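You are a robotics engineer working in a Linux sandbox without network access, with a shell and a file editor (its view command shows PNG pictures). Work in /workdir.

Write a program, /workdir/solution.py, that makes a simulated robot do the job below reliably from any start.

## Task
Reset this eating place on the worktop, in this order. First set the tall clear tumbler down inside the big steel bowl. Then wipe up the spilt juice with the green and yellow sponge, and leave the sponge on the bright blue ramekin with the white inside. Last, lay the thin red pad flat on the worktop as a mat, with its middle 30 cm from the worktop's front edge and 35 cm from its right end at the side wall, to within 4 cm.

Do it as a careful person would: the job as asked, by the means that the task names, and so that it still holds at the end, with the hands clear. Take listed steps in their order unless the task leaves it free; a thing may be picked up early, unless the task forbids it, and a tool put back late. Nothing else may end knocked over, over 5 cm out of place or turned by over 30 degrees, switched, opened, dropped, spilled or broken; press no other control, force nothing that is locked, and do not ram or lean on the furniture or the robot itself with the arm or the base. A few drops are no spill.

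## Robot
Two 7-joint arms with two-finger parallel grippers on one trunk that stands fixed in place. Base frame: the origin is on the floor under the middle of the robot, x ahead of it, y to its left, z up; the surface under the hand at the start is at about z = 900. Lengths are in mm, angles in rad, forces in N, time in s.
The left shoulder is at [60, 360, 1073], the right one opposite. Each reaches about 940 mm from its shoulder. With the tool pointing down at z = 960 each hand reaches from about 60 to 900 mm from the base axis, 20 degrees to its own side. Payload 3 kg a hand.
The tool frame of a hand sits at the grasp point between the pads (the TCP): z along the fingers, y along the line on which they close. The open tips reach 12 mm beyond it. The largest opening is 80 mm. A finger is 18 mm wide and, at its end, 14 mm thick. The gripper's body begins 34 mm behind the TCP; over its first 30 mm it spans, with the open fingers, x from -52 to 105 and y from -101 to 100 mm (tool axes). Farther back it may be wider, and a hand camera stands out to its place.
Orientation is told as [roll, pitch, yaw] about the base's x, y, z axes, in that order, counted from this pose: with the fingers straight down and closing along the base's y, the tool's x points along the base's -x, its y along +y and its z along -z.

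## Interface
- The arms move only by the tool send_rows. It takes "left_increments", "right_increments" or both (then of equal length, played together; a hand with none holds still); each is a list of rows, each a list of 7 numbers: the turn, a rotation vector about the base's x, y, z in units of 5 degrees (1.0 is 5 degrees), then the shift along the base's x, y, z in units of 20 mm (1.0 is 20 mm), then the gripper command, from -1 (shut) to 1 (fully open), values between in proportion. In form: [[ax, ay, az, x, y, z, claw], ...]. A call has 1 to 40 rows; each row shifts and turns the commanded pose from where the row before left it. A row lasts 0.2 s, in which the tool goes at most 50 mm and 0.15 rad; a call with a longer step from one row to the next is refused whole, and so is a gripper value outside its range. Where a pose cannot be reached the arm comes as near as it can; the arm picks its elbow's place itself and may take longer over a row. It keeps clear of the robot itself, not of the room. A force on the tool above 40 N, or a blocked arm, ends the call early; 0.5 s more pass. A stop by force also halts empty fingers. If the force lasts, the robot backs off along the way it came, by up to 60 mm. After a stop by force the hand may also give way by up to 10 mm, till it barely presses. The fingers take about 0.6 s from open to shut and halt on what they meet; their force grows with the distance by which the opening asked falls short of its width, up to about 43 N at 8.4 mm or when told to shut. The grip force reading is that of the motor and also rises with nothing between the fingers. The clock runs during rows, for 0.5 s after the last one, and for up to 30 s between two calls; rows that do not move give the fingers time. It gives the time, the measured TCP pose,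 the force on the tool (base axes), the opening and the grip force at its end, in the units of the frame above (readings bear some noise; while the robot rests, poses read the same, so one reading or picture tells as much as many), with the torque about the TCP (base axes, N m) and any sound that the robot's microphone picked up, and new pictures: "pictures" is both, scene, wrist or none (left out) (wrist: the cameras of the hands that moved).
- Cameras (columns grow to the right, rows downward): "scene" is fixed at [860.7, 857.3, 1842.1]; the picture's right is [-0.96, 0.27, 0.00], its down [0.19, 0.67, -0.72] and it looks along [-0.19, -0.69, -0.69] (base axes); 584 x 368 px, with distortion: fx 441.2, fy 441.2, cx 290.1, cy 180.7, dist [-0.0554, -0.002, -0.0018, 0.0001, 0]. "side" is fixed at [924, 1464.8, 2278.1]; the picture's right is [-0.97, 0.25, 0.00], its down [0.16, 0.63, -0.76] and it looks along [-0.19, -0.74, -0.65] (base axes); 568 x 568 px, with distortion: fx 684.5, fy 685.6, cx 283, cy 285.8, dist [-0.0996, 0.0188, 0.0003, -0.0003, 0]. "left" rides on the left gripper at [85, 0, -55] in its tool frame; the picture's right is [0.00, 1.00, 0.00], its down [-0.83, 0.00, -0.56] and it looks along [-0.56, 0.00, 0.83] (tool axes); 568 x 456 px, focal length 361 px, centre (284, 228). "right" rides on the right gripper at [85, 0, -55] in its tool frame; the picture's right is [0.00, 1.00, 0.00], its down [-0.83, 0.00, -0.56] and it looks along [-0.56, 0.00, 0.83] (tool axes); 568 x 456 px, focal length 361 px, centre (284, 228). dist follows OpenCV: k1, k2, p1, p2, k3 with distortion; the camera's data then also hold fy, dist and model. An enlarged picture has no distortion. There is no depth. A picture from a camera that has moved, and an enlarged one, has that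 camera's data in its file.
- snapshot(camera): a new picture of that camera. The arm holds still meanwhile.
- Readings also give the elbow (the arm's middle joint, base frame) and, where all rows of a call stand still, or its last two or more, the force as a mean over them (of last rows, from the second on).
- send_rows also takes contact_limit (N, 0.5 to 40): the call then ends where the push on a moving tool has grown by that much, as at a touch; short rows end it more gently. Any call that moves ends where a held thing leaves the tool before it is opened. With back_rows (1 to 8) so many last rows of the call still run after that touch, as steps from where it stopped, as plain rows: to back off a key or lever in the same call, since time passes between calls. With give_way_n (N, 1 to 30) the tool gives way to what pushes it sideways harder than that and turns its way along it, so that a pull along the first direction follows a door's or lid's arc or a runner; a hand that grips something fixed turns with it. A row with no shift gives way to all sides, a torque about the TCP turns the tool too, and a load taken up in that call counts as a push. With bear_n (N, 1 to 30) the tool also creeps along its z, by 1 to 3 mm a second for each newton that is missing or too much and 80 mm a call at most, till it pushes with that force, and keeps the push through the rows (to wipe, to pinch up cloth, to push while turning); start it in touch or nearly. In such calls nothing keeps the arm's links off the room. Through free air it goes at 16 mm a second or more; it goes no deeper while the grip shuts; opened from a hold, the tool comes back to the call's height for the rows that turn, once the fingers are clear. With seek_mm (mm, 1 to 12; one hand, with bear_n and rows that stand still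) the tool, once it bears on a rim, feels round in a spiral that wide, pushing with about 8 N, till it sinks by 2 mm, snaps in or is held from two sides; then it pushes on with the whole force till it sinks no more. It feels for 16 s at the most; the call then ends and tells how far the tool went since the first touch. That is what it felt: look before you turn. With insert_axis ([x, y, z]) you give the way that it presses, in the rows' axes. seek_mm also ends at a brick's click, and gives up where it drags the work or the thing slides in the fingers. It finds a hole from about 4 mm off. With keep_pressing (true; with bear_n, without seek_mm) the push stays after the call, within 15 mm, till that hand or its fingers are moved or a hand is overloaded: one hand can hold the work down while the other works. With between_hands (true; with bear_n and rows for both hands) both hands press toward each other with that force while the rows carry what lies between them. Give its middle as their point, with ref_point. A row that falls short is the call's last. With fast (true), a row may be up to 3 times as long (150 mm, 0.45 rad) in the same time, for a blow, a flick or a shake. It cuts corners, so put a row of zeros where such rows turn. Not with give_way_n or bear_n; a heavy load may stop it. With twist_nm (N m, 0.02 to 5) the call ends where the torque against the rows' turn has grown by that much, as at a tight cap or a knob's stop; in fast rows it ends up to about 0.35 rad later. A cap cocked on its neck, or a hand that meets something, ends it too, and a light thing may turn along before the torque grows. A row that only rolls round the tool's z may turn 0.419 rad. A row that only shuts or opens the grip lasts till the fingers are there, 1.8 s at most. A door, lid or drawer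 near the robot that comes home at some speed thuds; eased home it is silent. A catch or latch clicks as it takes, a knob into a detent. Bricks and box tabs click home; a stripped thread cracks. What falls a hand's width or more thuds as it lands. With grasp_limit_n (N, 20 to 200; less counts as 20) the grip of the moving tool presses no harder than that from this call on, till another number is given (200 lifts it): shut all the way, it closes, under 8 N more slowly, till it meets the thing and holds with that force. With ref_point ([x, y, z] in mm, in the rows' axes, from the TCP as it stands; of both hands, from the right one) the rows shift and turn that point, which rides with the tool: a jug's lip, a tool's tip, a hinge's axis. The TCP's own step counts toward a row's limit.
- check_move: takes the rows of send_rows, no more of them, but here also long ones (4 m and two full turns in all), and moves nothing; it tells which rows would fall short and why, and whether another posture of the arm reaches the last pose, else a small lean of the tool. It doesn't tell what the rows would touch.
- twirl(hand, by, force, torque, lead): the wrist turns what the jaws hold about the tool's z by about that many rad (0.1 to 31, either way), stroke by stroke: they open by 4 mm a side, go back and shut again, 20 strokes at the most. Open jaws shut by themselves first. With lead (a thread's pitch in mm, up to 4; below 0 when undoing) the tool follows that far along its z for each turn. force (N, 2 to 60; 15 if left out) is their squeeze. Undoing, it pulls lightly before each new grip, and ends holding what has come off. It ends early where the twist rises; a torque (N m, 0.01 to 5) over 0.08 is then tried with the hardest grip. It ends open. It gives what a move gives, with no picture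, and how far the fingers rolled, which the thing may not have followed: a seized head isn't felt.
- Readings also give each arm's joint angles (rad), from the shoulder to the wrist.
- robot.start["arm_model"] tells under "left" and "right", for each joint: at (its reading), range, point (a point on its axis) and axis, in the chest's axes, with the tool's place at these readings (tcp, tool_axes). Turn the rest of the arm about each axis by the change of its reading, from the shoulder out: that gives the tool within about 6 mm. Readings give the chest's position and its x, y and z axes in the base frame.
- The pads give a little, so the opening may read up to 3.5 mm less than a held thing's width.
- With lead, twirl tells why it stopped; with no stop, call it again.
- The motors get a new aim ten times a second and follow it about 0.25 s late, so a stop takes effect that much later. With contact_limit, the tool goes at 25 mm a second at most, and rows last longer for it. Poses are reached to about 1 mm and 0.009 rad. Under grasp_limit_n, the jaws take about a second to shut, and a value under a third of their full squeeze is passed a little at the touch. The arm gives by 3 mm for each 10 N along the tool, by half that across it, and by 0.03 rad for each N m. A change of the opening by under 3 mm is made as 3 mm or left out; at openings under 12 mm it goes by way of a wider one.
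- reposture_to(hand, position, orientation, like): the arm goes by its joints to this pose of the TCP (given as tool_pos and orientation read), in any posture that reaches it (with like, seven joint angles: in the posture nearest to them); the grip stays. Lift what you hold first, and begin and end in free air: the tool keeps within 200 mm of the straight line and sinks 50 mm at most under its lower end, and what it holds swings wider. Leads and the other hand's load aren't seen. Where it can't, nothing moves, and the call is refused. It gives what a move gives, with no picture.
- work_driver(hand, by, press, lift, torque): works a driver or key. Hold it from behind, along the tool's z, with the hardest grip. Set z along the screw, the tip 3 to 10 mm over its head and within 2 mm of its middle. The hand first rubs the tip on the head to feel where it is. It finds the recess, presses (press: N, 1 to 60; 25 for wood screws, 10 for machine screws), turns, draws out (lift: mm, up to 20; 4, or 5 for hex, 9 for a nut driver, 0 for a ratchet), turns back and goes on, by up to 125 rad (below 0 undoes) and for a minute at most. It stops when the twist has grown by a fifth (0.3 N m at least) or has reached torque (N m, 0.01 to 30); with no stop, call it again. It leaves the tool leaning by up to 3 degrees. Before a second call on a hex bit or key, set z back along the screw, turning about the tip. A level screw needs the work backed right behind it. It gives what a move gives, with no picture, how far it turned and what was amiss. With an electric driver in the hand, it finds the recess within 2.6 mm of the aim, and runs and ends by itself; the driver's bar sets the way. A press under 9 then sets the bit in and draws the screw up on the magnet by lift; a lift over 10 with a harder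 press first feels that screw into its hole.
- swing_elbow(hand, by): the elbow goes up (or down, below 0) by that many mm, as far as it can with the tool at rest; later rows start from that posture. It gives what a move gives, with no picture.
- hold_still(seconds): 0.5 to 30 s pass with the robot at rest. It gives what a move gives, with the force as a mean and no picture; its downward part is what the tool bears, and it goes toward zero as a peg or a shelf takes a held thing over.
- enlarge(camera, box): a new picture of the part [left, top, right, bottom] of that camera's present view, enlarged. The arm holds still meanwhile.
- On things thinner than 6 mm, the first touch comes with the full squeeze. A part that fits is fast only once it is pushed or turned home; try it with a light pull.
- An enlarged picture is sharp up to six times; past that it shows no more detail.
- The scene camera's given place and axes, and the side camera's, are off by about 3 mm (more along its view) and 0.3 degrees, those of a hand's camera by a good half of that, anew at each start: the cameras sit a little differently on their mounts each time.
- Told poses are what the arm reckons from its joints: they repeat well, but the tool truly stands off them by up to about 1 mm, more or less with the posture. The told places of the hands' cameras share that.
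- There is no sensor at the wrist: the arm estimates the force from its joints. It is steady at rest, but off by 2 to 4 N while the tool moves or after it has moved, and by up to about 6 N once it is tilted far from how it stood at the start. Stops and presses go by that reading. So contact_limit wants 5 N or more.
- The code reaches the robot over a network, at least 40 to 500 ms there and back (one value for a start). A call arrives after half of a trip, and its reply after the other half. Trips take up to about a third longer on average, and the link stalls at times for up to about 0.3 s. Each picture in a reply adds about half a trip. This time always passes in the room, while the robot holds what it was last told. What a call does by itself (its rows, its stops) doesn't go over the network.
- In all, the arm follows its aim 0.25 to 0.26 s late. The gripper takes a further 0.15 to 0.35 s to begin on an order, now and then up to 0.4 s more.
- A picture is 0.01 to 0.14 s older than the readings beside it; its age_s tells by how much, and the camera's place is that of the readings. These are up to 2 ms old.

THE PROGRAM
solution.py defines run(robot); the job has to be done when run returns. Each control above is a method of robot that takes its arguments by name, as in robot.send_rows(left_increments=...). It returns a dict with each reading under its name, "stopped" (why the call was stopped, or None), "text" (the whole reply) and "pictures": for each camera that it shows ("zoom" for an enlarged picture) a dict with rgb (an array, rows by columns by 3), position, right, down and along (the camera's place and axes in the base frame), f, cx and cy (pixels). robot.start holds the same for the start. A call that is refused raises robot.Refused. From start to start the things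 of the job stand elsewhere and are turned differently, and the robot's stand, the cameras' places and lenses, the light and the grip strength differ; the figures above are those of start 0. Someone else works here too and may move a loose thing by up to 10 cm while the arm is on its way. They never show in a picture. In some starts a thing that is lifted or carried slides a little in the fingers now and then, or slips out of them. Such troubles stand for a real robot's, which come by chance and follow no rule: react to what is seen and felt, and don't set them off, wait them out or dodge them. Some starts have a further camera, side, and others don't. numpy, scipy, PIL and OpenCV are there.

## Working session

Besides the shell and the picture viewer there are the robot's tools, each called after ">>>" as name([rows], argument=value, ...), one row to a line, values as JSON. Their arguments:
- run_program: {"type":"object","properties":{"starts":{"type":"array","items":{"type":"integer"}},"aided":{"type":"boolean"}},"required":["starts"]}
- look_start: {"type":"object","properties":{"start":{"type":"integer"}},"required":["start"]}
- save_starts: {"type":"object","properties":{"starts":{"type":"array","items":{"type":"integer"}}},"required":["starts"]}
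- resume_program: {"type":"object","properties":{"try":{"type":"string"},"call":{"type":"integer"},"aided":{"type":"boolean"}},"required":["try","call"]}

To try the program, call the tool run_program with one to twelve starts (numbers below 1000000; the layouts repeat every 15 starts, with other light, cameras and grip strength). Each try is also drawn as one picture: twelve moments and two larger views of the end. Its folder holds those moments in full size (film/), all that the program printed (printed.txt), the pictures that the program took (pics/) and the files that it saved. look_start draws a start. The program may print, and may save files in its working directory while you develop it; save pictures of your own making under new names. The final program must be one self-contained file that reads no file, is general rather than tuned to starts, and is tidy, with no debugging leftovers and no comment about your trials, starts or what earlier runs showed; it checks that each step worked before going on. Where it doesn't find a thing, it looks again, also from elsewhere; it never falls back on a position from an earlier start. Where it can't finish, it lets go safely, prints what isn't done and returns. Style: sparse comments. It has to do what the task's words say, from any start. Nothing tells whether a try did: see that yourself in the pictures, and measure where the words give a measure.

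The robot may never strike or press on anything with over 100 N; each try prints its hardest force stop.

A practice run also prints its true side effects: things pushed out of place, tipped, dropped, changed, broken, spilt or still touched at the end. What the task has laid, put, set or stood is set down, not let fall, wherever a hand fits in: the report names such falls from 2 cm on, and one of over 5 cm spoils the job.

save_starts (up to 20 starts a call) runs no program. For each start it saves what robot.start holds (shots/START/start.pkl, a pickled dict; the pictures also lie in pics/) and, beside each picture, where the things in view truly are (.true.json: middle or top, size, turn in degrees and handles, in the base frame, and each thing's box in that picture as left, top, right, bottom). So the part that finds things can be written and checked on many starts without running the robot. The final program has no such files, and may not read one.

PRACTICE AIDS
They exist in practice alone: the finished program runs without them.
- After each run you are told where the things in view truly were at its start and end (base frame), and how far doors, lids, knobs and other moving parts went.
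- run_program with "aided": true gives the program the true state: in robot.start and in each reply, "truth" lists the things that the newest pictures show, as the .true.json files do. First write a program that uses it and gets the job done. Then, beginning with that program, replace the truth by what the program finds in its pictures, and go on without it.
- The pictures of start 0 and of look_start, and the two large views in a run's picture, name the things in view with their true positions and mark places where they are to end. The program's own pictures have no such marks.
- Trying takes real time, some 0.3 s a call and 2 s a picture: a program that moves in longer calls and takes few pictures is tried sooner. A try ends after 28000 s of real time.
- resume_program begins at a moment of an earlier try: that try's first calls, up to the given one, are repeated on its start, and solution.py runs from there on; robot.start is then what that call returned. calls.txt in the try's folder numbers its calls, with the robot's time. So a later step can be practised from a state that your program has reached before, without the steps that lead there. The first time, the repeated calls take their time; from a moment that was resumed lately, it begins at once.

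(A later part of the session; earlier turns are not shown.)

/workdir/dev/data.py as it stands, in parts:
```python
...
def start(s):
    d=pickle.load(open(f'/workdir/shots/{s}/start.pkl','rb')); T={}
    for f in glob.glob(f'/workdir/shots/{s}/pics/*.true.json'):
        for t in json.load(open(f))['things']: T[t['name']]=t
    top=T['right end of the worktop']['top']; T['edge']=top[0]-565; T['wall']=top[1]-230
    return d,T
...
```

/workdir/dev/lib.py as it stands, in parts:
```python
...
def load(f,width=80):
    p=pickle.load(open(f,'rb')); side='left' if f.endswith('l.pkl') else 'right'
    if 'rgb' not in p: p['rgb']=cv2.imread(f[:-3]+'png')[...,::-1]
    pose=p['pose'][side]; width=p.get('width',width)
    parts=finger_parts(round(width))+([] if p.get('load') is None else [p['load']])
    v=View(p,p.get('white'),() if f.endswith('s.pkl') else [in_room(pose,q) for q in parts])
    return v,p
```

```bash
cd /workdir; cat dev/p2_arm.py dev/z_log.py dev/build.sh
```

```text
# ---------------------------------------------------------------- the arm

def tool_axes(pose):
    lean = Rotation.from_rotvec([pose[4], -pose[3], 0], degrees=True)
    return (lean * Rotation.from_euler("z", pose[5], degrees=True)).as_matrix() @ np.diag([-1.0, 1, -1])


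def in_room(pose, points):
    return pose[:3] + points @ tool_axes(pose).T


def shifted(pose, shift):
    return pose + np.pad(np.asarray(shift, float), (0, 3))


def backed(pose, distance):
    return shifted(pose, -distance * tool_axes(pose)[:, 2])


def wound(yaw, xy):
    """The same yaw, within the turn that the wrist has when the hand is over xy."""
    middle = bearing(np.asarray(xy) - SHOULDER[:2]) + 45
    return middle + (yaw - middle + 180) % 360 - 180


def stretch(pose):
    """The distance from shoulder to wrist."""
    along = tool_axes(pose)[:, 2]
    flange = pose[:3] - 207 * along - SHOULDER
    aside = flange - along * (flange @ along)
    return length(flange - 88 * aside / length(aside))


def in_reach(pose):
    return stretch(pose) < REACH and abs(pose[5] - bearing(pose[:2] - SHOULDER[:2]) - 45) < 150


def drawn_in(pose):
    while stretch(pose) > REACH - 5:
        pose = shifted(pose, at_height(-5 * unit(bearing(pose[:2] - SHOULDER[:2])), 0.0))
    return pose


def steps(start, way, step, turn):
    """The way, cut into steps no longer than these."""
    poses = []
    for a, b in pairwise([start, *way]):
        count = int(max(length((b - a)[:3]) / step, (length((b - a)[3:5]) + abs(b[5] - a[5])) / turn)) + 1
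        poses.extend(np.linspace(a, b, count + 1)[1:])
    return poses


def box_points(*sides, step=10):
    return np.array(list(product(*(np.linspace(a, b, int(abs(b - a) / step) + 2) for a, b in sides))))


@cache
def finger_parts(opening):
    """The two fingertips and then the two links behind them, in the tool's frame."""
    half = opening / 2
    tips = [box_points((-9, 9), (side * half, side * (half + 14)), (-7, 12), step=6) for side in (1, -1)]
    return tips + [box_points((-10, 10), (side * half, side * (half + 26)), (-34, -7)) for side in (1, -1)]


@cache
def hand_body():
    wrist = [at_height(r * unit(np.arange(0, 360, 20)), z) for r, z in ((90, -110), (90, -150), (60, -200), (60, -260))]
    return np.concatenate([box_points((-20, 20), (-102, 102), (-34, -70), step=18),
                           box_points((-30, 30), (-102, 102), (-70, -112), step=25),
                           box_points((-52, -25), (-16, 16), (-45, -80), step=18),
                           box_points((76, 111), (-13, 13), (-48, -83), step=18), *wrist])


class Arm:
    def __init__(self, robot, side):
        self.robot, self.side = robot, side
        self.shoulder = SHOULDER * [1, 1 if side == "right" else -1, 1]
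        self.opening = OPEN
        self.white = View(robot.start["pictures"][side]).white
        self.note(robot.start)

    def note(self, reply):
        turn = Rotation.from_euler("xyz", reply[f"{self.side}_orientation"])
        along = turn.apply([0, 0, -1])
        lean = np.degrees(np.arctan2(length(along[:2]), -along[2])) * unit(bearing(along))
        yaw = bearing((Rotation.from_rotvec([-lean[1], lean[0], 0], degrees=True) * turn).apply([1, 0, 0]))
        place = reply[f"{self.side}_tool_pos"]
        self.pose = np.array([*place, *lean, wound(yaw, place[:2])])
        self.reading = {"position": place, "orientation": reply[f"{self.side}_orientation"]}
        self.joints = reply[f"{self.side}_joint angles"]
        self.width = reply[f"{self.side}_gripper_width"]
        self.squeeze = reply[f"{self.side}_finger_force"]

    def rows(self, way, step, turn):
        poses = [self.pose, *steps(self.pose, way, step, turn)]
        turns = [Rotation.from_matrix(tool_axes(b) @ tool_axes(a).T).as_rotvec(degrees=True) for a, b in pairwise(poses)]
        claw = np.full(len(turns), 2 * self.opening / OPEN - 1)
        return np.column_stack([np.array(turns) / 5, np.diff(poses, axis=0)[:, :3] / 20, claw]).tolist()

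    def can_follow(self, way):
        reply = self.robot.check_move(**{f"{self.side}_increments": self.rows(way, 120, 30)})
        return not any("fall short" in key for key in reply)

    def send(self, rows, **options):
        """Plays the rows and tells why they were stopped, if they were."""
        for first in range(0, len(rows), 40):
            reply = self.robot.send_rows(**{f"{self.side}_increments": rows[first:first + 40]}, pictures="none", **options)
            self.note(reply)
            if reply["stopped"]:
                return reply["stopped"]
        return None

    def move(self, *way, step=40, **options):
        poses, count = steps(self.pose, way, step, 7.5), 36 if options else 9
        for first in range(0, len(poses), count):
            part = poses[first:first + count]
            stopped = self.send(self.rows(part, step + 2, 8), **options)
            if stopped or length((self.pose - part[-1])[:3]) > 15:
                raise Setback(stopped or "the arm fell short")
            if not options and self.pose[2] > TOP + 50 and abs(self.joints[2]) > 0.2:
                self.raise_elbow()

    def raise_elbow(self):
        """Untwists the upper arm, which brings the elbow over the line from shoulder to wrist and off the wall."""
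        heading = np.radians(bearing(backed(self.pose, 207)[:3] - self.shoulder))
        like = [float(heading), self.joints[1], 0.0, *self.joints[3:]]
        with suppress(self.robot.Refused):
            self.note(self.robot.reposture_to(hand=self.side, like=like, **self.reading))

    def feel(self, goal, force=5):
        """Goes slowly towards the goal and tells whether it touched something on the way."""
        stopped = self.send(self.rows([goal], 4, 2), contact_limit=force)
        if stopped and "left the tool" in stopped:
            raise Setback(stopped)
        return stopped is not None

    def grip(self, opening, **options):
        self.opening = opening
        self.send([[0, 0, 0, 0, 0, 0, 2 * opening / OPEN - 1]], **options)

    def pause(self):
        self.note(self.robot.hold_still(seconds=0.5))

    def view(self, load=None):
        reply = self.robot.snapshot(camera=self.side)
        solids = finger_parts(round(self.width)) + ([] if load is None else [load])
        return View(reply["pictures"][self.side], self.white, [in_room(self.pose, solid) for solid in solids])


# ---- development logging
import pickle, time as _time
np.set_printoptions(suppress=True, precision=1, linewidth=220)
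NAMES = {"tumbler": "cut glass tumbler", "bowl": "steel mixing bowl", "ramekin": "ramekin", "sponge": "sponge", "pad": "scouring pad"}
LOG = open("log.txt", "w", buffering=1)
def log(*a): print(*a, file=LOG)
class Spy:
    def __init__(self, robot):
        self.robot, self.start, self.Refused = robot, robot.start, robot.Refused
        self.truth, self.n, self.k, self.t, self.elbow = {}, 0, 0, 0, 0
        self.take(robot.start)
    def take(self, r):
        self.t = r.get("t", self.t)
        if "right_elbow" in r: self.elbow = min(self.elbow, r["right_elbow"][1])
        for t in r.get("truth") or []:
            old = self.truth.get(t["name"])
            if old and t["name"] != "egg" and "centre" in t and length(np.array(t["centre"]) - old["centre"]) > 3:
                log("      truth moved", t["name"], old["centre"], "->", t["centre"], "tilt", t.get("tilt"))
            self.truth[t["name"]] = t
        return r
    def send_rows(self, **k):
        self.n += 1
        side = "left" if "left_increments" in k else "right"
        r = self.robot.send_rows(**k)
        opts = {a: b for a, b in k.items() if a not in ("pictures", side + "_increments")}
        log(f"{self.n:3d} t={r['t']} {side[0]} rows {len(k[side + '_increments'])}", opts, r[side + "_tool_pos"], np.degrees(r[side + "_orientation"]).round(), "F", r[side + "_force"], "w", r[side + "_gripper_width"], "gf", r[side + "_finger_force"], "el", r[side + "_elbow"], "q3", r[side + "_joint angles"][2], (r["stopped"] or "")[:110], r.get("sound", ""))
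        return self.take(r)
    def check_move(self, **k):
        self.n += 1
        r = self.robot.check_move(**k)
        log(f"{self.n:3d} check", len(list(k.values())[0]), r["text"][:200].replace("\n", " "))
        return r
    def hold_still(self, **k):
        self.n += 1
        r = self.robot.hold_still(**k)
        log(f"{self.n:3d} still F", r["right_force"], "M", r["right_moment"], "w", r["right_gripper_width"], "gf", r["right_finger_force"])
        return self.take(r)
    def reposture_to(self, **k):
        self.n += 1
        try: r = self.robot.reposture_to(**k)
        except self.Refused as e: log(f"{self.n:3d} REFUSED reposture", e); raise
        log(f"{self.n:3d} t={r['t']} repo", k["hand"], r[k["hand"] + "_tool_pos"], "el", r[k["hand"] + "_elbow"], "q3", r[k["hand"] + "_joint angles"][2], r["stopped"] or "")
        return self.take(r)
    def snapshot(self, camera):
        self.n += 1
        r = self.take(self.robot.snapshot(camera=camera))
        self.picture = r["pictures"][camera]
        if camera == "scene":
            name = f"v{self.k:02d}s"; cv2.imwrite(name + ".png", self.picture["rgb"][..., ::-1])
            pickle.dump(dict({a: b for a, b in self.picture.items() if a != "rgb"}, truth=dict(self.truth), pose={"right": np.zeros(6)}), open(name + ".pkl", "wb"))
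        return r
_view = Arm.view
def _spy_view(self, load=None):
    v = _view(self, load); s = self.robot; s.k += 1
    name = f"v{s.k:02d}" + ("l" if self.side == "left" else "")
    cv2.imwrite(name + ".png", s.picture["rgb"][..., ::-1])
    pickle.dump(dict({a: b for a, b in s.picture.items() if a != "rgb"}, truth=dict(s.truth), pose={self.side: self.pose}, width=self.width, white=self.white, load=load), open(name + ".pkl", "wb"))
    log(f"{s.n:3d} picture", name)
    return v
Arm.view = _spy_view
_look = Job.look
def _spy_look(self, *also):
    t0 = _time.process_time(); found = _look(self, *also); T = self.arm.robot.truth; out = []
    for n in found:
        xy = None if n == "worktop" else middle_of(self.known[n])
        out.append(n + (str(xy - T[NAMES[n]]["centre"][:2]) if n in NAMES and NAMES[n] in T else "@" + str(xy if xy is not None else self.known[n].offsets)))
    log("      look", also, " ".join(out), f"{_time.process_time() - t0:.1f}s")
    return found
Job.look = _spy_look
_choose = Job.choose
def _spy_choose(self, options, ignore=()):
    t0 = _time.process_time(); o = _choose(self, options, ignore)
    log("      choose", len(options), o and (round(o.cost, 1), o.poses[-1], o.opening, o.hold and o.hold[1:], "gap", round(self.clearance(o, ignore), 1)), f"{_time.process_time() - t0:.1f}s")
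    return o
Job.choose = _spy_choose
_left = Job.juice_left
def _spy_left(self):
    w = _left(self); log("      juice", len(w), w.mean(0) if len(w) else ""); return w
Job.juice_left = _spy_left
_stands = glass_ring
def glass_ring(view, bowl):
    s = _stands(view, bowl); log("      stands in", s); return s
_confirm = Job.confirm
def _spy_confirm(self, name, find):
    def f(view):
        xy, s = (fit_bowl if name == "bowl" else fit_ramekin)(view); log("      confirm", name, None if xy is None else xy - self.known[name], round(s, 2)); return find(view)
    return _confirm(self, name, f)
Job.confirm = _spy_confirm
_attempt = Job.attempt
def _spy_attempt(self, name, step, refused):
    def logged():
        log("==", name)
        try: step()
        except (Setback, refused) as e: log("!!", e); raise
    return _attempt(self, name, logged, refused)
Job.attempt = _spy_attempt
_run = run
def run(robot):
    spy = Spy(robot); _run(spy); log("elbow min y", spy.elbow)
#!/bin/sh
cd /workdir
cat dev/p[0-9]_*.py > solution.py
[ "$1" = log ] && cat dev/z_log.py >> solution.py
python3 -c "import ast;ast.parse(open('solution.py').read())" && wc -l solution.py
```

```bash
cd /workdir; cat dev/p3_job.py
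```

```text
# ---------------------------------------------------------------- planning

class Hold(NamedTuple):
    """How a thing sits in the hand: the grasp point's place along it and over its foot, and the hand's lean and skew."""
    size: np.ndarray
    offset: float
    height: float
    lean: float
    skew: float = 0.0

    def pose(self, xy, foot, yaw):
        lean = -self.lean * unit(yaw + self.skew)
        return np.array([*(xy + self.offset * unit(yaw)), foot + self.height, *lean, wound(yaw + self.skew, xy)])

    def slab(self, pose):
        yaw = pose[5] - self.skew
        return Slab(pose[:2] - self.offset * unit(yaw), yaw, self.size, pose[2] - self.height)

    def solid(self):
        """Points of the thing in the tool's frame."""
        pose = self.pose(np.zeros(2), 0.0, 0.0)
        a, b, c = self.size
        return (box_points((-a / 2, a / 2), (-b / 2, b / 2), (0, c)) - pose[:3]) @ tool_axes(pose)

    def sight(self):
        """A line of sight of the hand's camera that passes the thing."""
        rays = self.solid() - CAMERA
        rays /= length(rays)[:, None]
        return next((sight for sight in SIGHTS if (rays @ sight).max() < np.cos(np.radians(10))), SIGHTS[-1])


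class Option(NamedTuple):
    cost: float
    poses: list
    opening: float
    hold: Hold = None


def tip_depth(lean):
    """How far the fingertips reach under the grasp point."""
    return unit(abs(lean)) @ [12, 9]


def gap_to(out, over):
    return np.where((out > 0) & (over > 0), np.hypot(out, over), np.maximum(out, over)).min(initial=np.inf)


def gap_to_round(points, xy, profile):
    up = points[:, 2] - TOP
    return gap_to(length(points[:, :2] - xy) - np.interp(up, profile[:, 1], profile[:, 0]), up - profile[-1, 1])


def gap_to_slab(points, slab):
    return gap_to((np.abs(slab.local(points)) - slab.size[:2] / 2).max(1), points[:, 2] - slab.foot - slab.size[2])


def sighting(pose, target, sight):
    """The pose, shifted till the hand's camera has the target at the end of this line of sight."""
    return shifted(pose, target - in_room(pose, CAMERA + sight))


def vantage(target, yaw, sight):
    """A pose to look from, leant as little as will do for the wrist to be neither too far out nor too near."""
    outward = unit(bearing(target[:2] - SHOULDER[:2]))
    for lean in sorted(range(-24, 60, 6), key=abs):
        pose = sighting(np.array([*target, *(lean * outward), wound(yaw, target[:2])]), target, sight)
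        if stretch(pose) < REACH - 5 and length(backed(pose, 207)[:2] - SHOULDER[:2]) > 450:
            break
    return drawn_in(pose)


def lanes(points, yaw):
    """A to-and-fro path for the sponge's middle that takes it over all the points."""
    frame = np.array([unit(yaw), unit(yaw + 90)])
    along, across = (points @ frame.T).T
    inset = min(8, np.ptp(across) / 2)
    path = []
    for k, lane in enumerate(np.linspace(across.min() + inset, across.max() - inset, int(np.ptp(across) / 28) + 1)):
        near = along[np.abs(across - lane) < max(25, np.abs(across - lane).min() + 1)]
        middle, half = (near.min() + near.max()) / 2, max(np.ptp(near) / 2, 30)
        path += [(middle + end * half, lane) for end in (-1, 1)[::(-1) ** k]]
    return np.array(path) @ frame


# ---------------------------------------------------------------- the job

class Job:
    def __init__(self, robot):
        self.robot = robot
        self.arm, self.left_arm = Arm(robot, "right"), Arm(robot, "left")
        self.known = {}
        self.alarms = []
        self.clutter = np.empty((0, 2))
        self.held = None
        self.latest = None

    def look(self, *also):
        """Takes a picture, notes the things in it and gives their names."""
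        sponge_held = self.holds(SPONGE)
        view = self.latest = self.arm.view(self.held.solid() if sponge_held else None)
        found = {"bowl": find_bowl(view), "ramekin": find_ramekin(view), "pad": find_pad(view)}
        ramekin = self.known.get("ramekin") if found["ramekin"] is None else found["ramekin"]
        if not sponge_held:
            found["sponge"] = find_sponge(view, ramekin)
        if "worktop" in also:
            found["worktop"] = find_worktop(view)
        if "tumbler" in also:
            found["tumbler"] = find_tumbler(view, self.known["worktop"].place(20, 40), self.known["worktop"].place(620, 620))
        if "spill" in also:
            found["spill"] = find_spill(view, self.known["worktop"])
        if found["ramekin"] is not None:
            self.clutter = np.unique(np.concatenate([self.clutter, find_clutter(view, ramekin)]), axis=0)
        found = {name: thing for name, thing in found.items() if thing is not None}
        self.known.update(found)
        return found.keys()

    def viewpoints(self, name):
        last = self.known.get(name)
        if last is not None and name != "worktop":
            target = at_height(middle_of(last), TOP + 50)
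            outward = bearing(target[:2] - SHOULDER[:2])
            sight = self.held.sight() if self.held else SIGHTS[0]
            yield self.off_wall(vantage(target, self.arm.pose[5], 330 * sight))
            yield self.off_wall(vantage(target, outward + 30, 420 * sight))
        yield from SURVEY

    def seek(self, name):
        for pose in self.viewpoints(name):
            self.travel(pose)
            if name in self.look(name):
                return self.known[name]
        raise Setback(f"the {name} is nowhere to be seen")

    def approach(self, name, plan):
        """Goes to the plan's first pose and looks there, until the thing is found where the plan had it."""
        for _ in range(5):
            before = self.known[name]
            option = plan(before)
            self.travel(option.poses[0])
            seen = name in self.look(name)
            now = self.known[name] if seen else self.seek(name)
            change = middle_of(now) - middle_of(before)
            turned = isinstance(now, Slab) and abs((now.yaw - before.yaw + 90) % 180 - 90) > 6
            if length(change) < 10 and not turned:
                if not seen:
                    self.travel(option.poses[0])
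                return option._replace(poses=[shifted(pose, [*change, 0]) for pose in option.poses])
        raise Setback(f"the {name} does not stay in sight")

    def confirm(self, name, find):
        """Checks with the other cameras that a thing which the hand's load hides has not been moved."""
        for view in (self.left_arm.view(), View(self.robot.snapshot(camera="scene")["pictures"]["scene"])):
            xy = find(view)
            if xy is not None and all(length(xy - place) > 22 for place in [self.known[name], *self.alarms]):
                self.alarms.append(xy)
                self.known[name] = xy
                raise Setback(f"the {name} has been moved")

    def holds(self, size):
        return self.held is not None and self.held.size is size

    def gap(self, points, ignore=()):
        """How near the points come to the wall and the known things; what yields harmlessly counts as farther off."""
        gaps = [self.known["worktop"].inset(points)[:, 1].min()]
        for name, thing in self.known.items():
            if name in ROUND and name not in ignore:
                gaps.append(gap_to_round(points, thing, ROUND[name]))
            elif isinstance(thing, Slab) and name not in ignore:
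                gaps.append(gap_to_slab(points, thing) + 12)
        if len(self.clutter):
            out = KDTree(self.clutter).query(points[:, :2], distance_upper_bound=40)[0]
            gaps.append(max(gap_to(out, points[:, 2] - CLUTTER_TOP), -1) + 8)
        return min(gaps)

    def clearance(self, option, ignore):
        places = np.concatenate([np.linspace(a[:3], b[:3], int(length(b[:3] - a[:3]) / 22) + 2) for a, b in pairwise(option.poses)])
        turn = tool_axes(option.poses[-1]).T
        body = hand_body() @ turn
        rest = np.concatenate([*finger_parts(option.opening), *([self.held.solid()] if self.held else [])]) @ turn
        points = (places[:, None] + np.concatenate([body, rest])).reshape(-1, 3)
        return min(self.gap(points, ignore), places[:, 2].min() + body[:, 2].min() - TOP + 2)

    def choose(self, options, ignore=()):
        """The cheapest option that the arm can follow, with a narrow clearance counted as a cost; else None."""
        queue = [(option.cost, k, False, option) for k, option in enumerate(options)]
        heapq.heapify(queue)
        checks = 0
        while queue and checks < 15:
            cost, k, rated, option = heapq.heappop(queue)
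            if rated:
                checks += 1
                if self.arm.can_follow(self.way_to(option.poses[0]) + option.poses[1:]):
                    return option
            elif all(map(in_reach, option.poses)) and (gap := self.clearance(option, ignore)) > 6:
                heapq.heappush(queue, (cost + max(0, 25 - gap), k, True, option))
        return None

    def must_choose(self, options, ignore=()):
        option = self.choose(options, ignore)
        if option is None:
            raise Setback("there is no clear way for the hand")
        return option

    def way_to(self, goal):
        here = self.arm.pose
        if length(goal[:2] - here[:2]) < 20 and np.abs(goal - here)[3:].max() < 8:
            return [goal]
        rises = ((here, 40), (here, CRUISE), (goal, CRUISE))
        up, *high = (drawn_in(shifted(pose, [0, 0, np.clip(CRUISE - pose[2], 0, most)])) for pose, most in rises)
        return [up, *(drawn_in(self.off_wall(pose)) for pose in steps(up, high, 85, 22)), goal]

    def off_wall(self, pose):
        if (worktop := self.known.get("worktop")) is None:
            return pose
        lack = 30 - worktop.inset(in_room(pose, hand_body()))[:, 1].min()
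        return shifted(pose, at_height(max(lack, 0) * worktop.normals[1], 0.0))

    def travel(self, goal):
        self.arm.move(*self.way_to(goal), step=30 if self.held else 45)

    def lower(self, rest, beyond):
        """Feels the way down to a pose, and past it by so much, and tells how far over it the hand stopped."""
        self.arm.move(shifted(rest, [0, 0, 22]), step=20)
        for force in (5, 8):
            if not self.arm.feel(shifted(rest, [0, 0, -beyond]), force) or self.arm.pose[2] < rest[2] + 4:
                break
        return self.arm.pose[2] - rest[2]

    def still_held(self):
        self.arm.pause()
        if self.holds(SPONGE):
            return self.arm.squeeze > 2.5
        return self.held is not None and 55 < self.arm.width < 75

    def lift(self, hold):
        self.held = hold
        self.arm.pause()
        self.arm.move(shifted(self.arm.pose, [0, 0, 30]), step=10)
        if not self.still_held():
            raise Setback("the hand came up empty")

    def release(self):
        tumbler, self.held = self.holds(GLASS), None
        self.arm.grip(OPEN)
        self.arm.move(drawn_in(backed(self.arm.pose, 70) if tumbler else shifted(self.arm.pose, [0, 0, 60])), step=15)

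    def set_aside(self):
        """Sets what the hand holds down on a free part of the worktop, with its length pointing at the shoulder."""
        middle = self.known["worktop"].place(220, 330)
        options = []
        for xy, turn in product(grid(middle - 120, middle + 120, 60).reshape(-1, 2), (0, 180, 150, 30)):
            rest = self.held.pose(xy, TOP, bearing(xy - SHOULDER[:2]) + turn)
            cost = length(xy - middle) / 20 + 5 * (turn % 180 > 0) + abs(rest[5] - self.arm.pose[5]) / 60
            options.append(Option(cost, [shifted(rest, [0, 0, 70]), rest], OPEN))
        name = "sponge" if self.holds(SPONGE) else "tumbler"
        hover, rest = self.must_choose(options, ignore=[name]).poses
        self.travel(hover)
        self.lower(rest, 8)
        self.known[name] = self.held.slab(rest) if name == "sponge" else self.held.slab(rest).xy
        self.release()

    def drag_plan(self, name, slab, aims):
        least = min(4, self.gap(slab.solid(), ignore=[name]) - 1)
        options = []
        for cost, aim in aims:
            gap = min(self.gap(slab._replace(xy=xy).solid(), ignore=[name]) for xy in np.linspace(slab.xy, aim, 6)[1:])
            if gap < least or self.known["worktop"].inset(aim)[0] < 45:
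                continue
            for offset, lean, skew in product((0, 1 / 6, -1 / 6), (0, 20, 35, 50), range(0, 360, 30)):
                hold = Hold(slab.size, offset * slab.size[0], slab.size[2] + tip_depth(lean), lean, skew)
                start, end = (hold.pose(xy, TOP, slab.yaw) for xy in (slab.xy, aim))
                end[5] = start[5]
                hover = drawn_in(sighting(start, at_height(slab.xy, TOP), 260 * SIGHTS[0]))
                extra = max(0, 12 - gap) + 20 * abs(offset) + lean / 8 + abs(start[5] - self.arm.pose[5]) / 60
                options.append(Option(cost + extra, [hover, shifted(start, [0, 0, 50]), start, end], DRAG_OPENING, hold))
        return self.must_choose(options, ignore=[name])

    def drag(self, name, aims):
        """Presses the fingertips on a slab and slides it along the worktop to the best of these (cost, place) aims."""
        option = self.approach(name, lambda slab: self.drag_plan(name, slab, aims))
        _, over, start, end = option.poses
        self.arm.opening = DRAG_OPENING
        self.arm.move(over, step=25)
        stopped_over = self.lower(start, 6)
        if -5 < stopped_over < 4:
            level = [0, 0, min(stopped_over, 0) - option.hold.size[2] / 6]
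            self.arm.move(shifted(start, level), shifted(end, level), step=5, contact_limit=20)
            self.known[name] = option.hold.slab(end)
        self.arm.move(shifted(self.arm.pose, [0, 0, 25]), step=10)
        self.arm.opening = OPEN

    def survey(self):
        self.left_arm.move(LEFT_PARK)
        self.seek("worktop")
        self.look("tumbler", "spill")
        self.travel(SURVEY[1])
        self.look()
        for name in ("bowl", "ramekin", "sponge", "pad", "spill", "tumbler"):
            if name not in self.known:
                self.seek(name)

    def tumbler_grasp(self, xy):
        outward = bearing(xy - SHOULDER[:2])
        options = []
        for lean, turn in product((35, 45, 55), (0, 20, -20, -40, -60)):
            hold = Hold(GLASS, 4 * np.sin(np.radians(lean)), GLASS[2] - 15 + 4 * np.cos(np.radians(lean)), lean)
            grasp = hold.pose(xy, TOP, outward + 180 + turn)
            options.append(Option(lean / 3 + abs(turn) / 5, [backed(grasp, 70), grasp], OPEN, hold))
        return self.must_choose(options, ignore=["tumbler"])

    def bowl_descent(self, xy):
        options = []
        for turn in (0, -20, 15, -40):
            rest = self.held.pose(xy, TOP + BOWL_FLOOR, bearing(xy - SHOULDER[:2]) + 180 + turn)
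            options.append(Option(abs(turn), [shifted(rest, [0, 0, BOWL[-1, 1] + 28]), rest], OPEN))
        return self.must_choose(options, ignore=["tumbler", "bowl"])

    def move_tumbler(self):
        if not self.held:
            self.seek("tumbler")
            option = self.approach("tumbler", self.tumbler_grasp)
            hover, grasp = option.poses
            self.arm.move(hover, backed(grasp, 45), step=15)
            if self.arm.feel(grasp, 7) and length(self.arm.pose[:3] - grasp[:3]) > 4:
                raise Setback("the fingers met something")
            expected = self.known["tumbler"]
            if "tumbler" in self.look("tumbler") and length(self.known["tumbler"] - expected) > 12:
                self.arm.move(hover, step=15)
                raise Setback("the tumbler has been moved")
            self.arm.grip(0, grasp_limit_n=30)
            self.lift(option.hold)
        hover, rest = self.approach("bowl", self.bowl_descent).poses
        self.arm.move(hover, shifted(rest, [0, 0, 45]), step=20)
        self.confirm("bowl", find_bowl)
        if self.lower(rest, 8) > 20:
            raise Setback("the tumbler stopped short of the bowl's floor")
        if not self.still_held():
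            raise Setback("the tumbler has slipped")
        self.release()
        self.known.pop("tumbler")
        self.look()
        if glass_ring(self.latest, self.known["bowl"]) < 0.02:
            self.travel(SURVEY[0])
            if "tumbler" in self.look("tumbler"):
                raise Setback("the tumbler is not in the bowl")
            print("The tumbler was let go in the bowl, but is not seen to stand there.")

    def shortfall(self, hold):
        """By how much the arm is too short to lay a sponge, so held, on the middle of the ramekin."""
        xy = self.known["ramekin"]
        yaws = bearing(xy - SHOULDER[:2]) + np.arange(-90, 181, 30)
        return max(0, min(stretch(hold.pose(xy, RIM + 30, yaw)) for yaw in yaws) - REACH + 3)

    def sponge_grasps(self, sponge, for_ramekin):
        options = []
        for offset, lean in product((0, 12, -12, 24, 33), (0, 15, -15, 30, 45, 55)):
            if (offset > 20 or lean > 40) and not for_ramekin:
                continue
            hold = Hold(SPONGE, offset, TIPS_OVER_FOOT + tip_depth(lean), lean)
            cost = abs(offset) / 3 + abs(lean) / 4 + min(5 * self.shortfall(hold), 100 if for_ramekin else 8)
            for flip, skew in product((0, 180), (0, 7, -7, 14, -14)):
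                hold = hold._replace(skew=skew)
                grasp = hold.pose(sponge.xy, sponge.foot, sponge.yaw + flip)
                extra = abs(skew) / 2 + abs(grasp[5] - self.arm.pose[5]) / 60
                options.append(Option(cost + extra, [shifted(grasp, [0, 0, 80]), grasp], OPEN, hold))
        return options

    def free_sponge(self):
        """Slides the sponge away from whatever keeps the hand from it."""
        sponge = self.known["sponge"]
        aims = []
        for distance, angle in product((40, 70, 100), range(0, 360, 30)):
            aim = sponge.xy + distance * unit(angle)
            grasp = Hold(SPONGE, 0, TIPS_OVER_FOOT + tip_depth(0), 0).pose(aim, TOP, sponge.yaw)
            aims.append((distance / 20 - min(self.gap(in_room(grasp, hand_body()), ignore=["sponge"]), 30), aim))
        self.drag("sponge", sorted(aims, key=lambda aim: aim[0])[:12])

    def take_sponge(self, for_ramekin):
        self.arm.opening = OPEN
        for _ in range(3):
            if self.choose(self.sponge_grasps(self.seek("sponge"), for_ramekin), ignore=["sponge"]):
                break
            self.free_sponge()
        option = self.approach("sponge", lambda sponge: self.must_choose(self.sponge_grasps(sponge, for_ramekin), ignore=["sponge"]))
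        if self.lower(option.poses[1], 0) > 4:
            raise Setback("the fingers met something")
        self.arm.grip(SPONGE_OPENING)
        self.lift(option.hold)

    def juice_left(self):
        """The wet points at and round the spill."""
        spill = self.known["spill"]
        for pose in self.viewpoints("spill"):
            self.travel(pose)
            self.look()
            if self.latest.sees(at_height(spill, TOP)).all():
                places, wet = wet_map(self.latest, spill.min(0) - 30, spill.max(0) + 30)
                return places[wet]
        raise Setback("the spill is not to be seen")

    def wipe(self, wet):
        options = []
        for yaw in range(0, 360, 15):
            poses = [self.held.pose(xy, TOP, yaw) for xy in lanes(wet, yaw)]
            cost = len(poses) + abs(poses[0][5] - self.arm.pose[5]) / 30
            options.append(Option(cost, [shifted(poses[0], [0, 0, 60]), *poses], SPONGE_OPENING))
        hover, first, *rest = self.must_choose(options, ignore=["sponge"]).poses
        self.travel(hover)
        level = [0, 0, max(self.lower(first, 6) - 5, 4 - TIPS_OVER_FOOT)]
        self.arm.move(*(shifted(pose, level) for pose in (first, *rest)), step=12)
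        self.known["sponge"] = self.held.slab(rest[-1])
        self.lift(self.held)

    def wipe_juice(self):
        if not self.held:
            self.take_sponge(for_ramekin=False)
        for wipes in range(5):
            wet = self.juice_left()
            if len(wet) <= FEW_DROPS * max(wipes, 1) ** 2:
                return
            self.wipe(wet)
        self.set_aside()
        raise Setback("some juice remains")

    def ramekin_descent(self, xy):
        options, sight = [], self.held.sight()
        for yaw, (aside, angle) in product(range(0, 360, 10), [(0, 0), *product((5, 10), range(0, 360, 45))]):
            rest = self.held.pose(xy + aside * unit(angle), RIM, yaw)
            hover = sighting(rest, at_height(xy, RIM), 250 * sight)
            room = gap_to_slab(at_height(self.clutter, CLUTTER_TOP), self.held.slab(rest))
            cost = aside ** 2 / 6 + 2 * max(0, 18 - room) + abs(rest[5] - self.arm.pose[5]) / 60
            options.append(Option(cost, [drawn_in(hover), drawn_in(shifted(rest, [0, 0, 35])), rest], OPEN))
        return self.must_choose(options, ignore=["sponge", "ramekin"])

    def park_sponge(self):
        self.seek("ramekin")
        if self.held and self.shortfall(self.held) > 3:
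            self.set_aside()
        if not self.held:
            self.take_sponge(for_ramekin=True)
        _, over, rest = self.approach("ramekin", self.ramekin_descent).poses
        self.arm.move(over, step=20)
        stopped_over = self.lower(rest, 14)
        self.confirm("ramekin", find_ramekin)
        if stopped_over < -12:
            raise Setback("the ramekin is not under the sponge")
        self.known["sponge"] = self.held.slab(rest)
        self.release()
        sponge = self.seek("sponge")
        if sponge.foot == TOP or length(sponge.xy - self.known["ramekin"]) > 22:
            raise Setback("the sponge does not lie squarely on the ramekin")

    def lay_pad(self):
        goal = self.known["worktop"].place(MAT_FROM_FRONT, MAT_FROM_WALL)
        asides = [(0, 0), *product((12, 24, 100), range(0, 360, 45))]
        aims = [(distance, goal + distance * unit(angle)) for distance, angle in asides]
        for drags in range(5):
            if length(goal - self.seek("pad").xy) <= (14 if drags < 3 else 30):
                return
            self.drag("pad", aims)
        raise Setback("the pad is not at its place")

    def recover(self):
        if self.held and not self.still_held():
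            self.held = None
            self.arm.grip(OPEN)
        self.arm.move(drawn_in(shifted(self.arm.pose, [0, 0, max(0, CRUISE - self.arm.pose[2])])), step=20)
        if not self.held:
            self.arm.opening = OPEN

    def attempt(self, name, step, refused):
        for tries in range(5):
            try:
                if tries:
                    self.recover()
                step()
                return True
            except (Setback, refused) as trouble:
                print(f"{name}: {trouble}")
        return False

    def withdraw(self):
        if self.held:
            self.recover()
        if self.held:
            self.set_aside()
        self.arm.opening = OPEN
        self.travel(SURVEY[0])


def run(robot):
    job = Job(robot)
    steps = {"find the things": job.survey,
             "set the tumbler in the bowl": job.move_tumbler,
             "wipe up the juice": job.wipe_juice,
             "leave the sponge on the ramekin": job.park_sponge,
             "lay the pad in its place": job.lay_pad}
    undone = list(dropwhile(lambda name: job.attempt(name, steps[name], robot.Refused), steps))
    if not job.attempt("take the hand clear", job.withdraw, robot.Refused):
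        undone.append("take the hand clear")
    print("Not done: " + "; ".join(undone) if undone else "All done.")
```

```bash
cd /workdir; grep -v "check" runs/021_start114/log.txt | cut -c1-230 | sed -n '/lay the pad/,$p' | head -50; grep -v check runs/021_start114/log.txt | cut -c1-230 | grep -B22 -m1 "lay the pad"; python3 - <<'E'
import pickle
s=pickle.load(open('/workdir/shots/9/start.pkl','rb'))
for j in s['arm_model']['right']['joints'] if 'joints' in s['arm_model']['right'] else s['arm_model']['right'].items(): print(j)
E
```

```text
== lay the pad in its place
 91 t=174.6 r rows 9 {} [685.2, -81.2, 1195.7] [ -8.   7. 160.] F [0.5, 1.9, 0.7] w 79.9 gf 0.2 el [217.0, -296.0, 1351.9] q3 0.07  
 92 t=177.3 r rows 9 {} [652.9, -155.3, 1194.0] [-8. -3. 97.] F [2.4, 1.2, 0.9] w 79.9 gf 0.0 el [170.9, -322.1, 1377.9] q3 -0.028  
 93 t=180.2 r rows 9 {} [618.7, -229.6, 1193.1] [-0. -6. 34.] F [1.5, 1.1, -0.2] w 79.9 gf 0.0 el [131.9, -345.0, 1390.9] q3 -0.086  
 94 t=183.0 r rows 9 {} [586.4, -301.8, 1191.8] [  3.  -3. -30.] F [1.2, 1.6, -0.2] w 79.9 gf 0.0 el [94.9, -361.1, 1398.1] q3 -0.094  
 95 t=185.8 r rows 9 {} [553.4, -376.4, 1190.5] [  2.   1. -93.] F [1.3, 0.8, 1.0] w 79.9 gf 0.1 el [66.0, -372.0, 1399.0] q3 -0.159  
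 96 t=188.9 r rows 9 {} [524.7, -441.9, 1188.6] [  -0.   -0. -150.] F [1.0, 0.3, -0.1] w 79.9 gf 0.0 el [98.0, -226.0, 1367.8] q3 0.939  
 97 t=190.1 repo right [524.5, -442.4, 1188.5] el [96.8, -225.9, 1367.8] q3 0.937 
 98 picture v18
      look ('pad',) pad[-1.5  0.3] 0.4s
      choose 3456 None 0.4s
!! there is no clear way for the hand
114 t=200.9 r rows 1 {} [524.5, -442.4, 1188.5] [   0.   -0. -150.] F [1.2, 0.4, 0.1] w 79.9 gf 0.0 el [96.8, -225.9, 1367.8] q3 0.937  
115 t=202.0 repo right [524.5, -442.4, 1188.5] el [96.8, -225.9, 1367.8] q3 0.937 
== lay the pad in its place
116 t=204.8 r rows 9 {} [523.3, -442.5, 1188.3] [  0.  -0. 173.] F [1.4, 1.1, 0.6] w 79.9 gf 0.1 el [330.0, -176.9, 1088.0] q3 0.681  
117 t=205.9 repo right [523.1, -442.3, 1188.7] el [330.0, -177.0, 1088.9] q3 0.681 
118 t=207.1 r rows 11 {} [522.9, -443.2, 1188.8] [  0.  -0. 173.] F [1.5, 1.5, 0.4] w 79.9 gf 0.1 el [330.0, -177.0, 1088.9] q3 0.681  
119 t=208.4 repo right [522.9, -443.1, 1188.8] el [330.0, -177.0, 1088.9] q3 0.681 
120 t=209.6 r rows 19 {} [521.9, -443.9, 1188.8] [  0.  -0. 173.] F [1.8, 1.6, 0.5] w 79.9 gf 0.1 el [330.0, -177.0, 1088.9] q3 0.681  
121 t=210.8 repo right [521.9, -444.1, 1188.7] el [327.9, -173.9, 1090.9] q3 0.691 
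122 t=212.1 r rows 27 {} [521.1, -444.4, 1189.0] [  0.  -0. 172.] F [1.1, 1.3, 0.4] w 79.9 gf 0.1 el [330.0, -177.0, 1089.1] q3 0.681  
123 t=213.3 repo right [521.2, -444.6, 1188.8] el [330.0, -177.0, 1089.1] q3 0.681 
124 t=214.5 r rows 35 {} [520.1, -445.7, 1189.4] [  0.  -0. 172.] F [1.6, 1.7, 0.4] w 79.9 gf 0.0 el [330.0, -177.0, 1089.1] q3 0.681  
125 t=215.7 repo right [520.2, -445.5, 1189.4] el [330.0, -177.0, 1089.1] q3 0.681 
126 t=216.9 r rows 40 {} [519.4, -446.5, 1189.1] [  0.  -0. 172.] F [1.8, 2.0, 0.5] w 79.9 gf 0.1 el [330.0, -177.0, 1089.1] q3 0.681  
127 t=218.1 r rows 3 {} [518.6, -447.1, 1190.2] [  0.  -0. 172.] F [2.2, 1.9, 0.3] w 79.9 gf 0.1 el [329.9, -177.1, 1089.9] q3 0.681  
128 t=219.3 repo right [518.7, -447.0, 1190.2] el [329.9, -177.1, 1089.9] q3 0.681 
129 picture v19
      look ('pad',) pad[-0.9  1.5] 0.6s
      choose 3456 None 0.3s
!! there is no clear way for the hand
145 t=230.4 r rows 1 {} [518.7, -447.0, 1190.2] [  0.  -0. 172.] F [2.1, 1.9, 0.4] w 79.9 gf 0.1 el [329.9, -177.1, 1089.9] q3 0.681  
146 t=231.6 repo right [518.7, -447.0, 1190.2] el [329.9, -177.1, 1089.9] q3 0.681 
== lay the pad in its place
147 t=232.7 r rows 1 {} [529.8, -461.1, 1189.4] [  0.  -0. 172.] F [0.3, 1.6, 0.1] w 79.9 gf 0.1 el [339.9, -192.9, 1089.0] q3 0.677  
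148 t=234.0 repo right [529.8, -461.2, 1189.8] el [340.0, -193.2, 1089.8] q3 0.677 
149 picture v20
      look ('pad',) pad[-1.   1.6] 0.6s
      choose 3456 None 0.4s
!! there is no clear way for the hand
165 t=245.3 r rows 1 {} [529.8, -461.2, 1189.7] [  0.  -0. 172.] F [0.3, 0.7, -0.3] w 79.9 gf 0.1 el [340.0, -193.2, 1089.8] q3 0.677  
166 t=246.5 repo right [529.8, -461.2, 1189.7] el [340.0, -193.2, 1089.8] q3 0.677 
== lay the pad in its place
167 t=247.7 r rows 1 {} [529.7, -461.3, 1188.6] [ -0.  -0. 172.] F [0.4, 0.7, 0.5] w 79.9 gf 0.0 el [339.9, -193.0, 1088.9] q3 0.681  
168 t=248.9 repo right [529.8, -461.1, 1188.7] el [339.9, -193.0, 1088.9] q3 0.679 
169 picture v21
      look ('pad',) pad[-1.2  2. ] 0.5s
      choose 3456 None 0.4s
!! there is no clear way for the hand
      look ('ramekin',) ramekin[-1.3  2.8] 0.5s
      choose 612 (np.float64(18.2), array([702.3, -30.7, 970.5,  -0. ,  -0. , 210. ]), 80.0, None, 'gap', np.float64(8.7)) 0.2s
 79 t=152.4 r rows 9 {} [679.2, -38.4, 1173.2] [ -1.   2. 179.] F [0.7, 0.7, 0.5] w 33.8 gf 9.2 el [250.0, -266.0, 1321.0] q3 0.065  
      truth moved sponge [679.0, -41.0, 1201.0] -> [683.0, -38.0, 1162.0] tilt None
 80 t=154.7 r rows 6 {} [680.8, -36.7, 1132.4] [  -0.   -0. -150.] F [0.9, 0.0, 1.0] w 33.8 gf 9.2 el [260.9, -268.0, 1314.1] q3 0.147  
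      truth moved sponge [683.0, -38.0, 1162.0] -> [683.0, -36.0, 1122.0] tilt None
 81 picture v15
      look ('ramekin',) ramekin[-2.4  0.2] 0.6s
 82 t=158.4 r rows 7 {} [701.9, -33.5, 1005.9] [  -0.   -0. -150.] F [0.1, 0.1, 0.2] w 33.8 gf 9.3 el [285.0, -257.8, 1286.9] q3 0.112  
      truth moved sponge [683.0, -36.0, 1122.0] -> [704.0, -32.0, 995.0] tilt None
 83 t=159.6 r rows 1 {} [700.7, -33.7, 992.7] [  -0.    0. -150.] F [1.1, 0.3, 0.9] w 33.8 gf 9.3 el [286.2, -258.1, 1284.9] q3 0.112  
      truth moved sponge [704.0, -32.0, 995.0] -> [703.0, -32.0, 982.0] tilt None
 84 t=162.9 r rows 10 {'contact_limit': 5} [701.5, -32.9, 964.1] [   1.    0. -150.] F [1.3, 0.1, 2.6] w 33.8 gf 9.5 el [292.0, -256.0, 1278.1] q3 0.113 stopped in row 10 (right hand): the force on the tool changed by as much as w
      truth moved sponge [703.0, -32.0, 982.0] -> [704.0, -32.0, 960.0] tilt None
 85 picture v16l
      confirm ramekin [ 6.5 -0.3] 0.37
      confirm ramekin [17.2 -5. ] 0.34
 87 t=166.5 r rows 1 {} [700.5, -33.5, 962.5] [   1.    0. -150.] F [1.3, 0.9, -0.7] w 79.9 gf 0.0 el [291.0, -256.1, 1279.0] q3 0.113  
 88 t=168.5 r rows 5 {} [701.0, -33.6, 1022.4] [   1.    0. -150.] F [1.4, -0.3, -0.5] w 79.9 gf 0.0 el [282.0, -260.0, 1291.0] q3 0.129  
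 89 t=170.7 r rows 6 {} [711.0, -23.7, 1197.4] [   0.   12. -150.] F [-0.2, 1.4, -0.3] w 79.9 gf 0.1 el [257.1, -271.1, 1318.0] q3 0.168  
 90 picture v17
      look ('sponge',) sponge[-1.4  0.4] 0.5s
== lay the pad in its place
('at', [0.10088, -0.3735, 0.11083, 1.83539, 0.04049, 1.67779, 0.20839])
('range', [[-2.86234, 2.86234], [-1.72788, 1.72788], [-2.86234, 2.86234], [0.10472, 3.03687], [-2.86234, 2.86234], [-0.57596, 3.12414], [-3.64774, 2.07694]])
('point', [[60.0, -360.0, 0.0], [60.0, -360.0, 0.0], [-54.7, -371.6, 294.2], [20.3, -354.8, 324.1], [384.6, -274.4, 447.0], [384.6, -274.4, 447.0], [470.7, -256.2, 340.0]])
('axis', [[0.0, 0.0, 1.0], [-0.1006, 0.9949, 0.0], [-0.3631, -0.0367, 0.931], [-0.2025, 0.9785, -0.0404], [0.9728, 0.2057, 0.1065], [-0.2069, 0.9784, -0.0001], [-0.0002, -0.0002, -1.0]])
('slides', [False, False, False, False, False, False, False])
('tcp', [470.6, -256.2, 240.0])
('tool_axes', [[-1.0, 0.0, 0.0002], [0.0, 1.0, -0.0002], [-0.0002, -0.0002, -1.0]])
```

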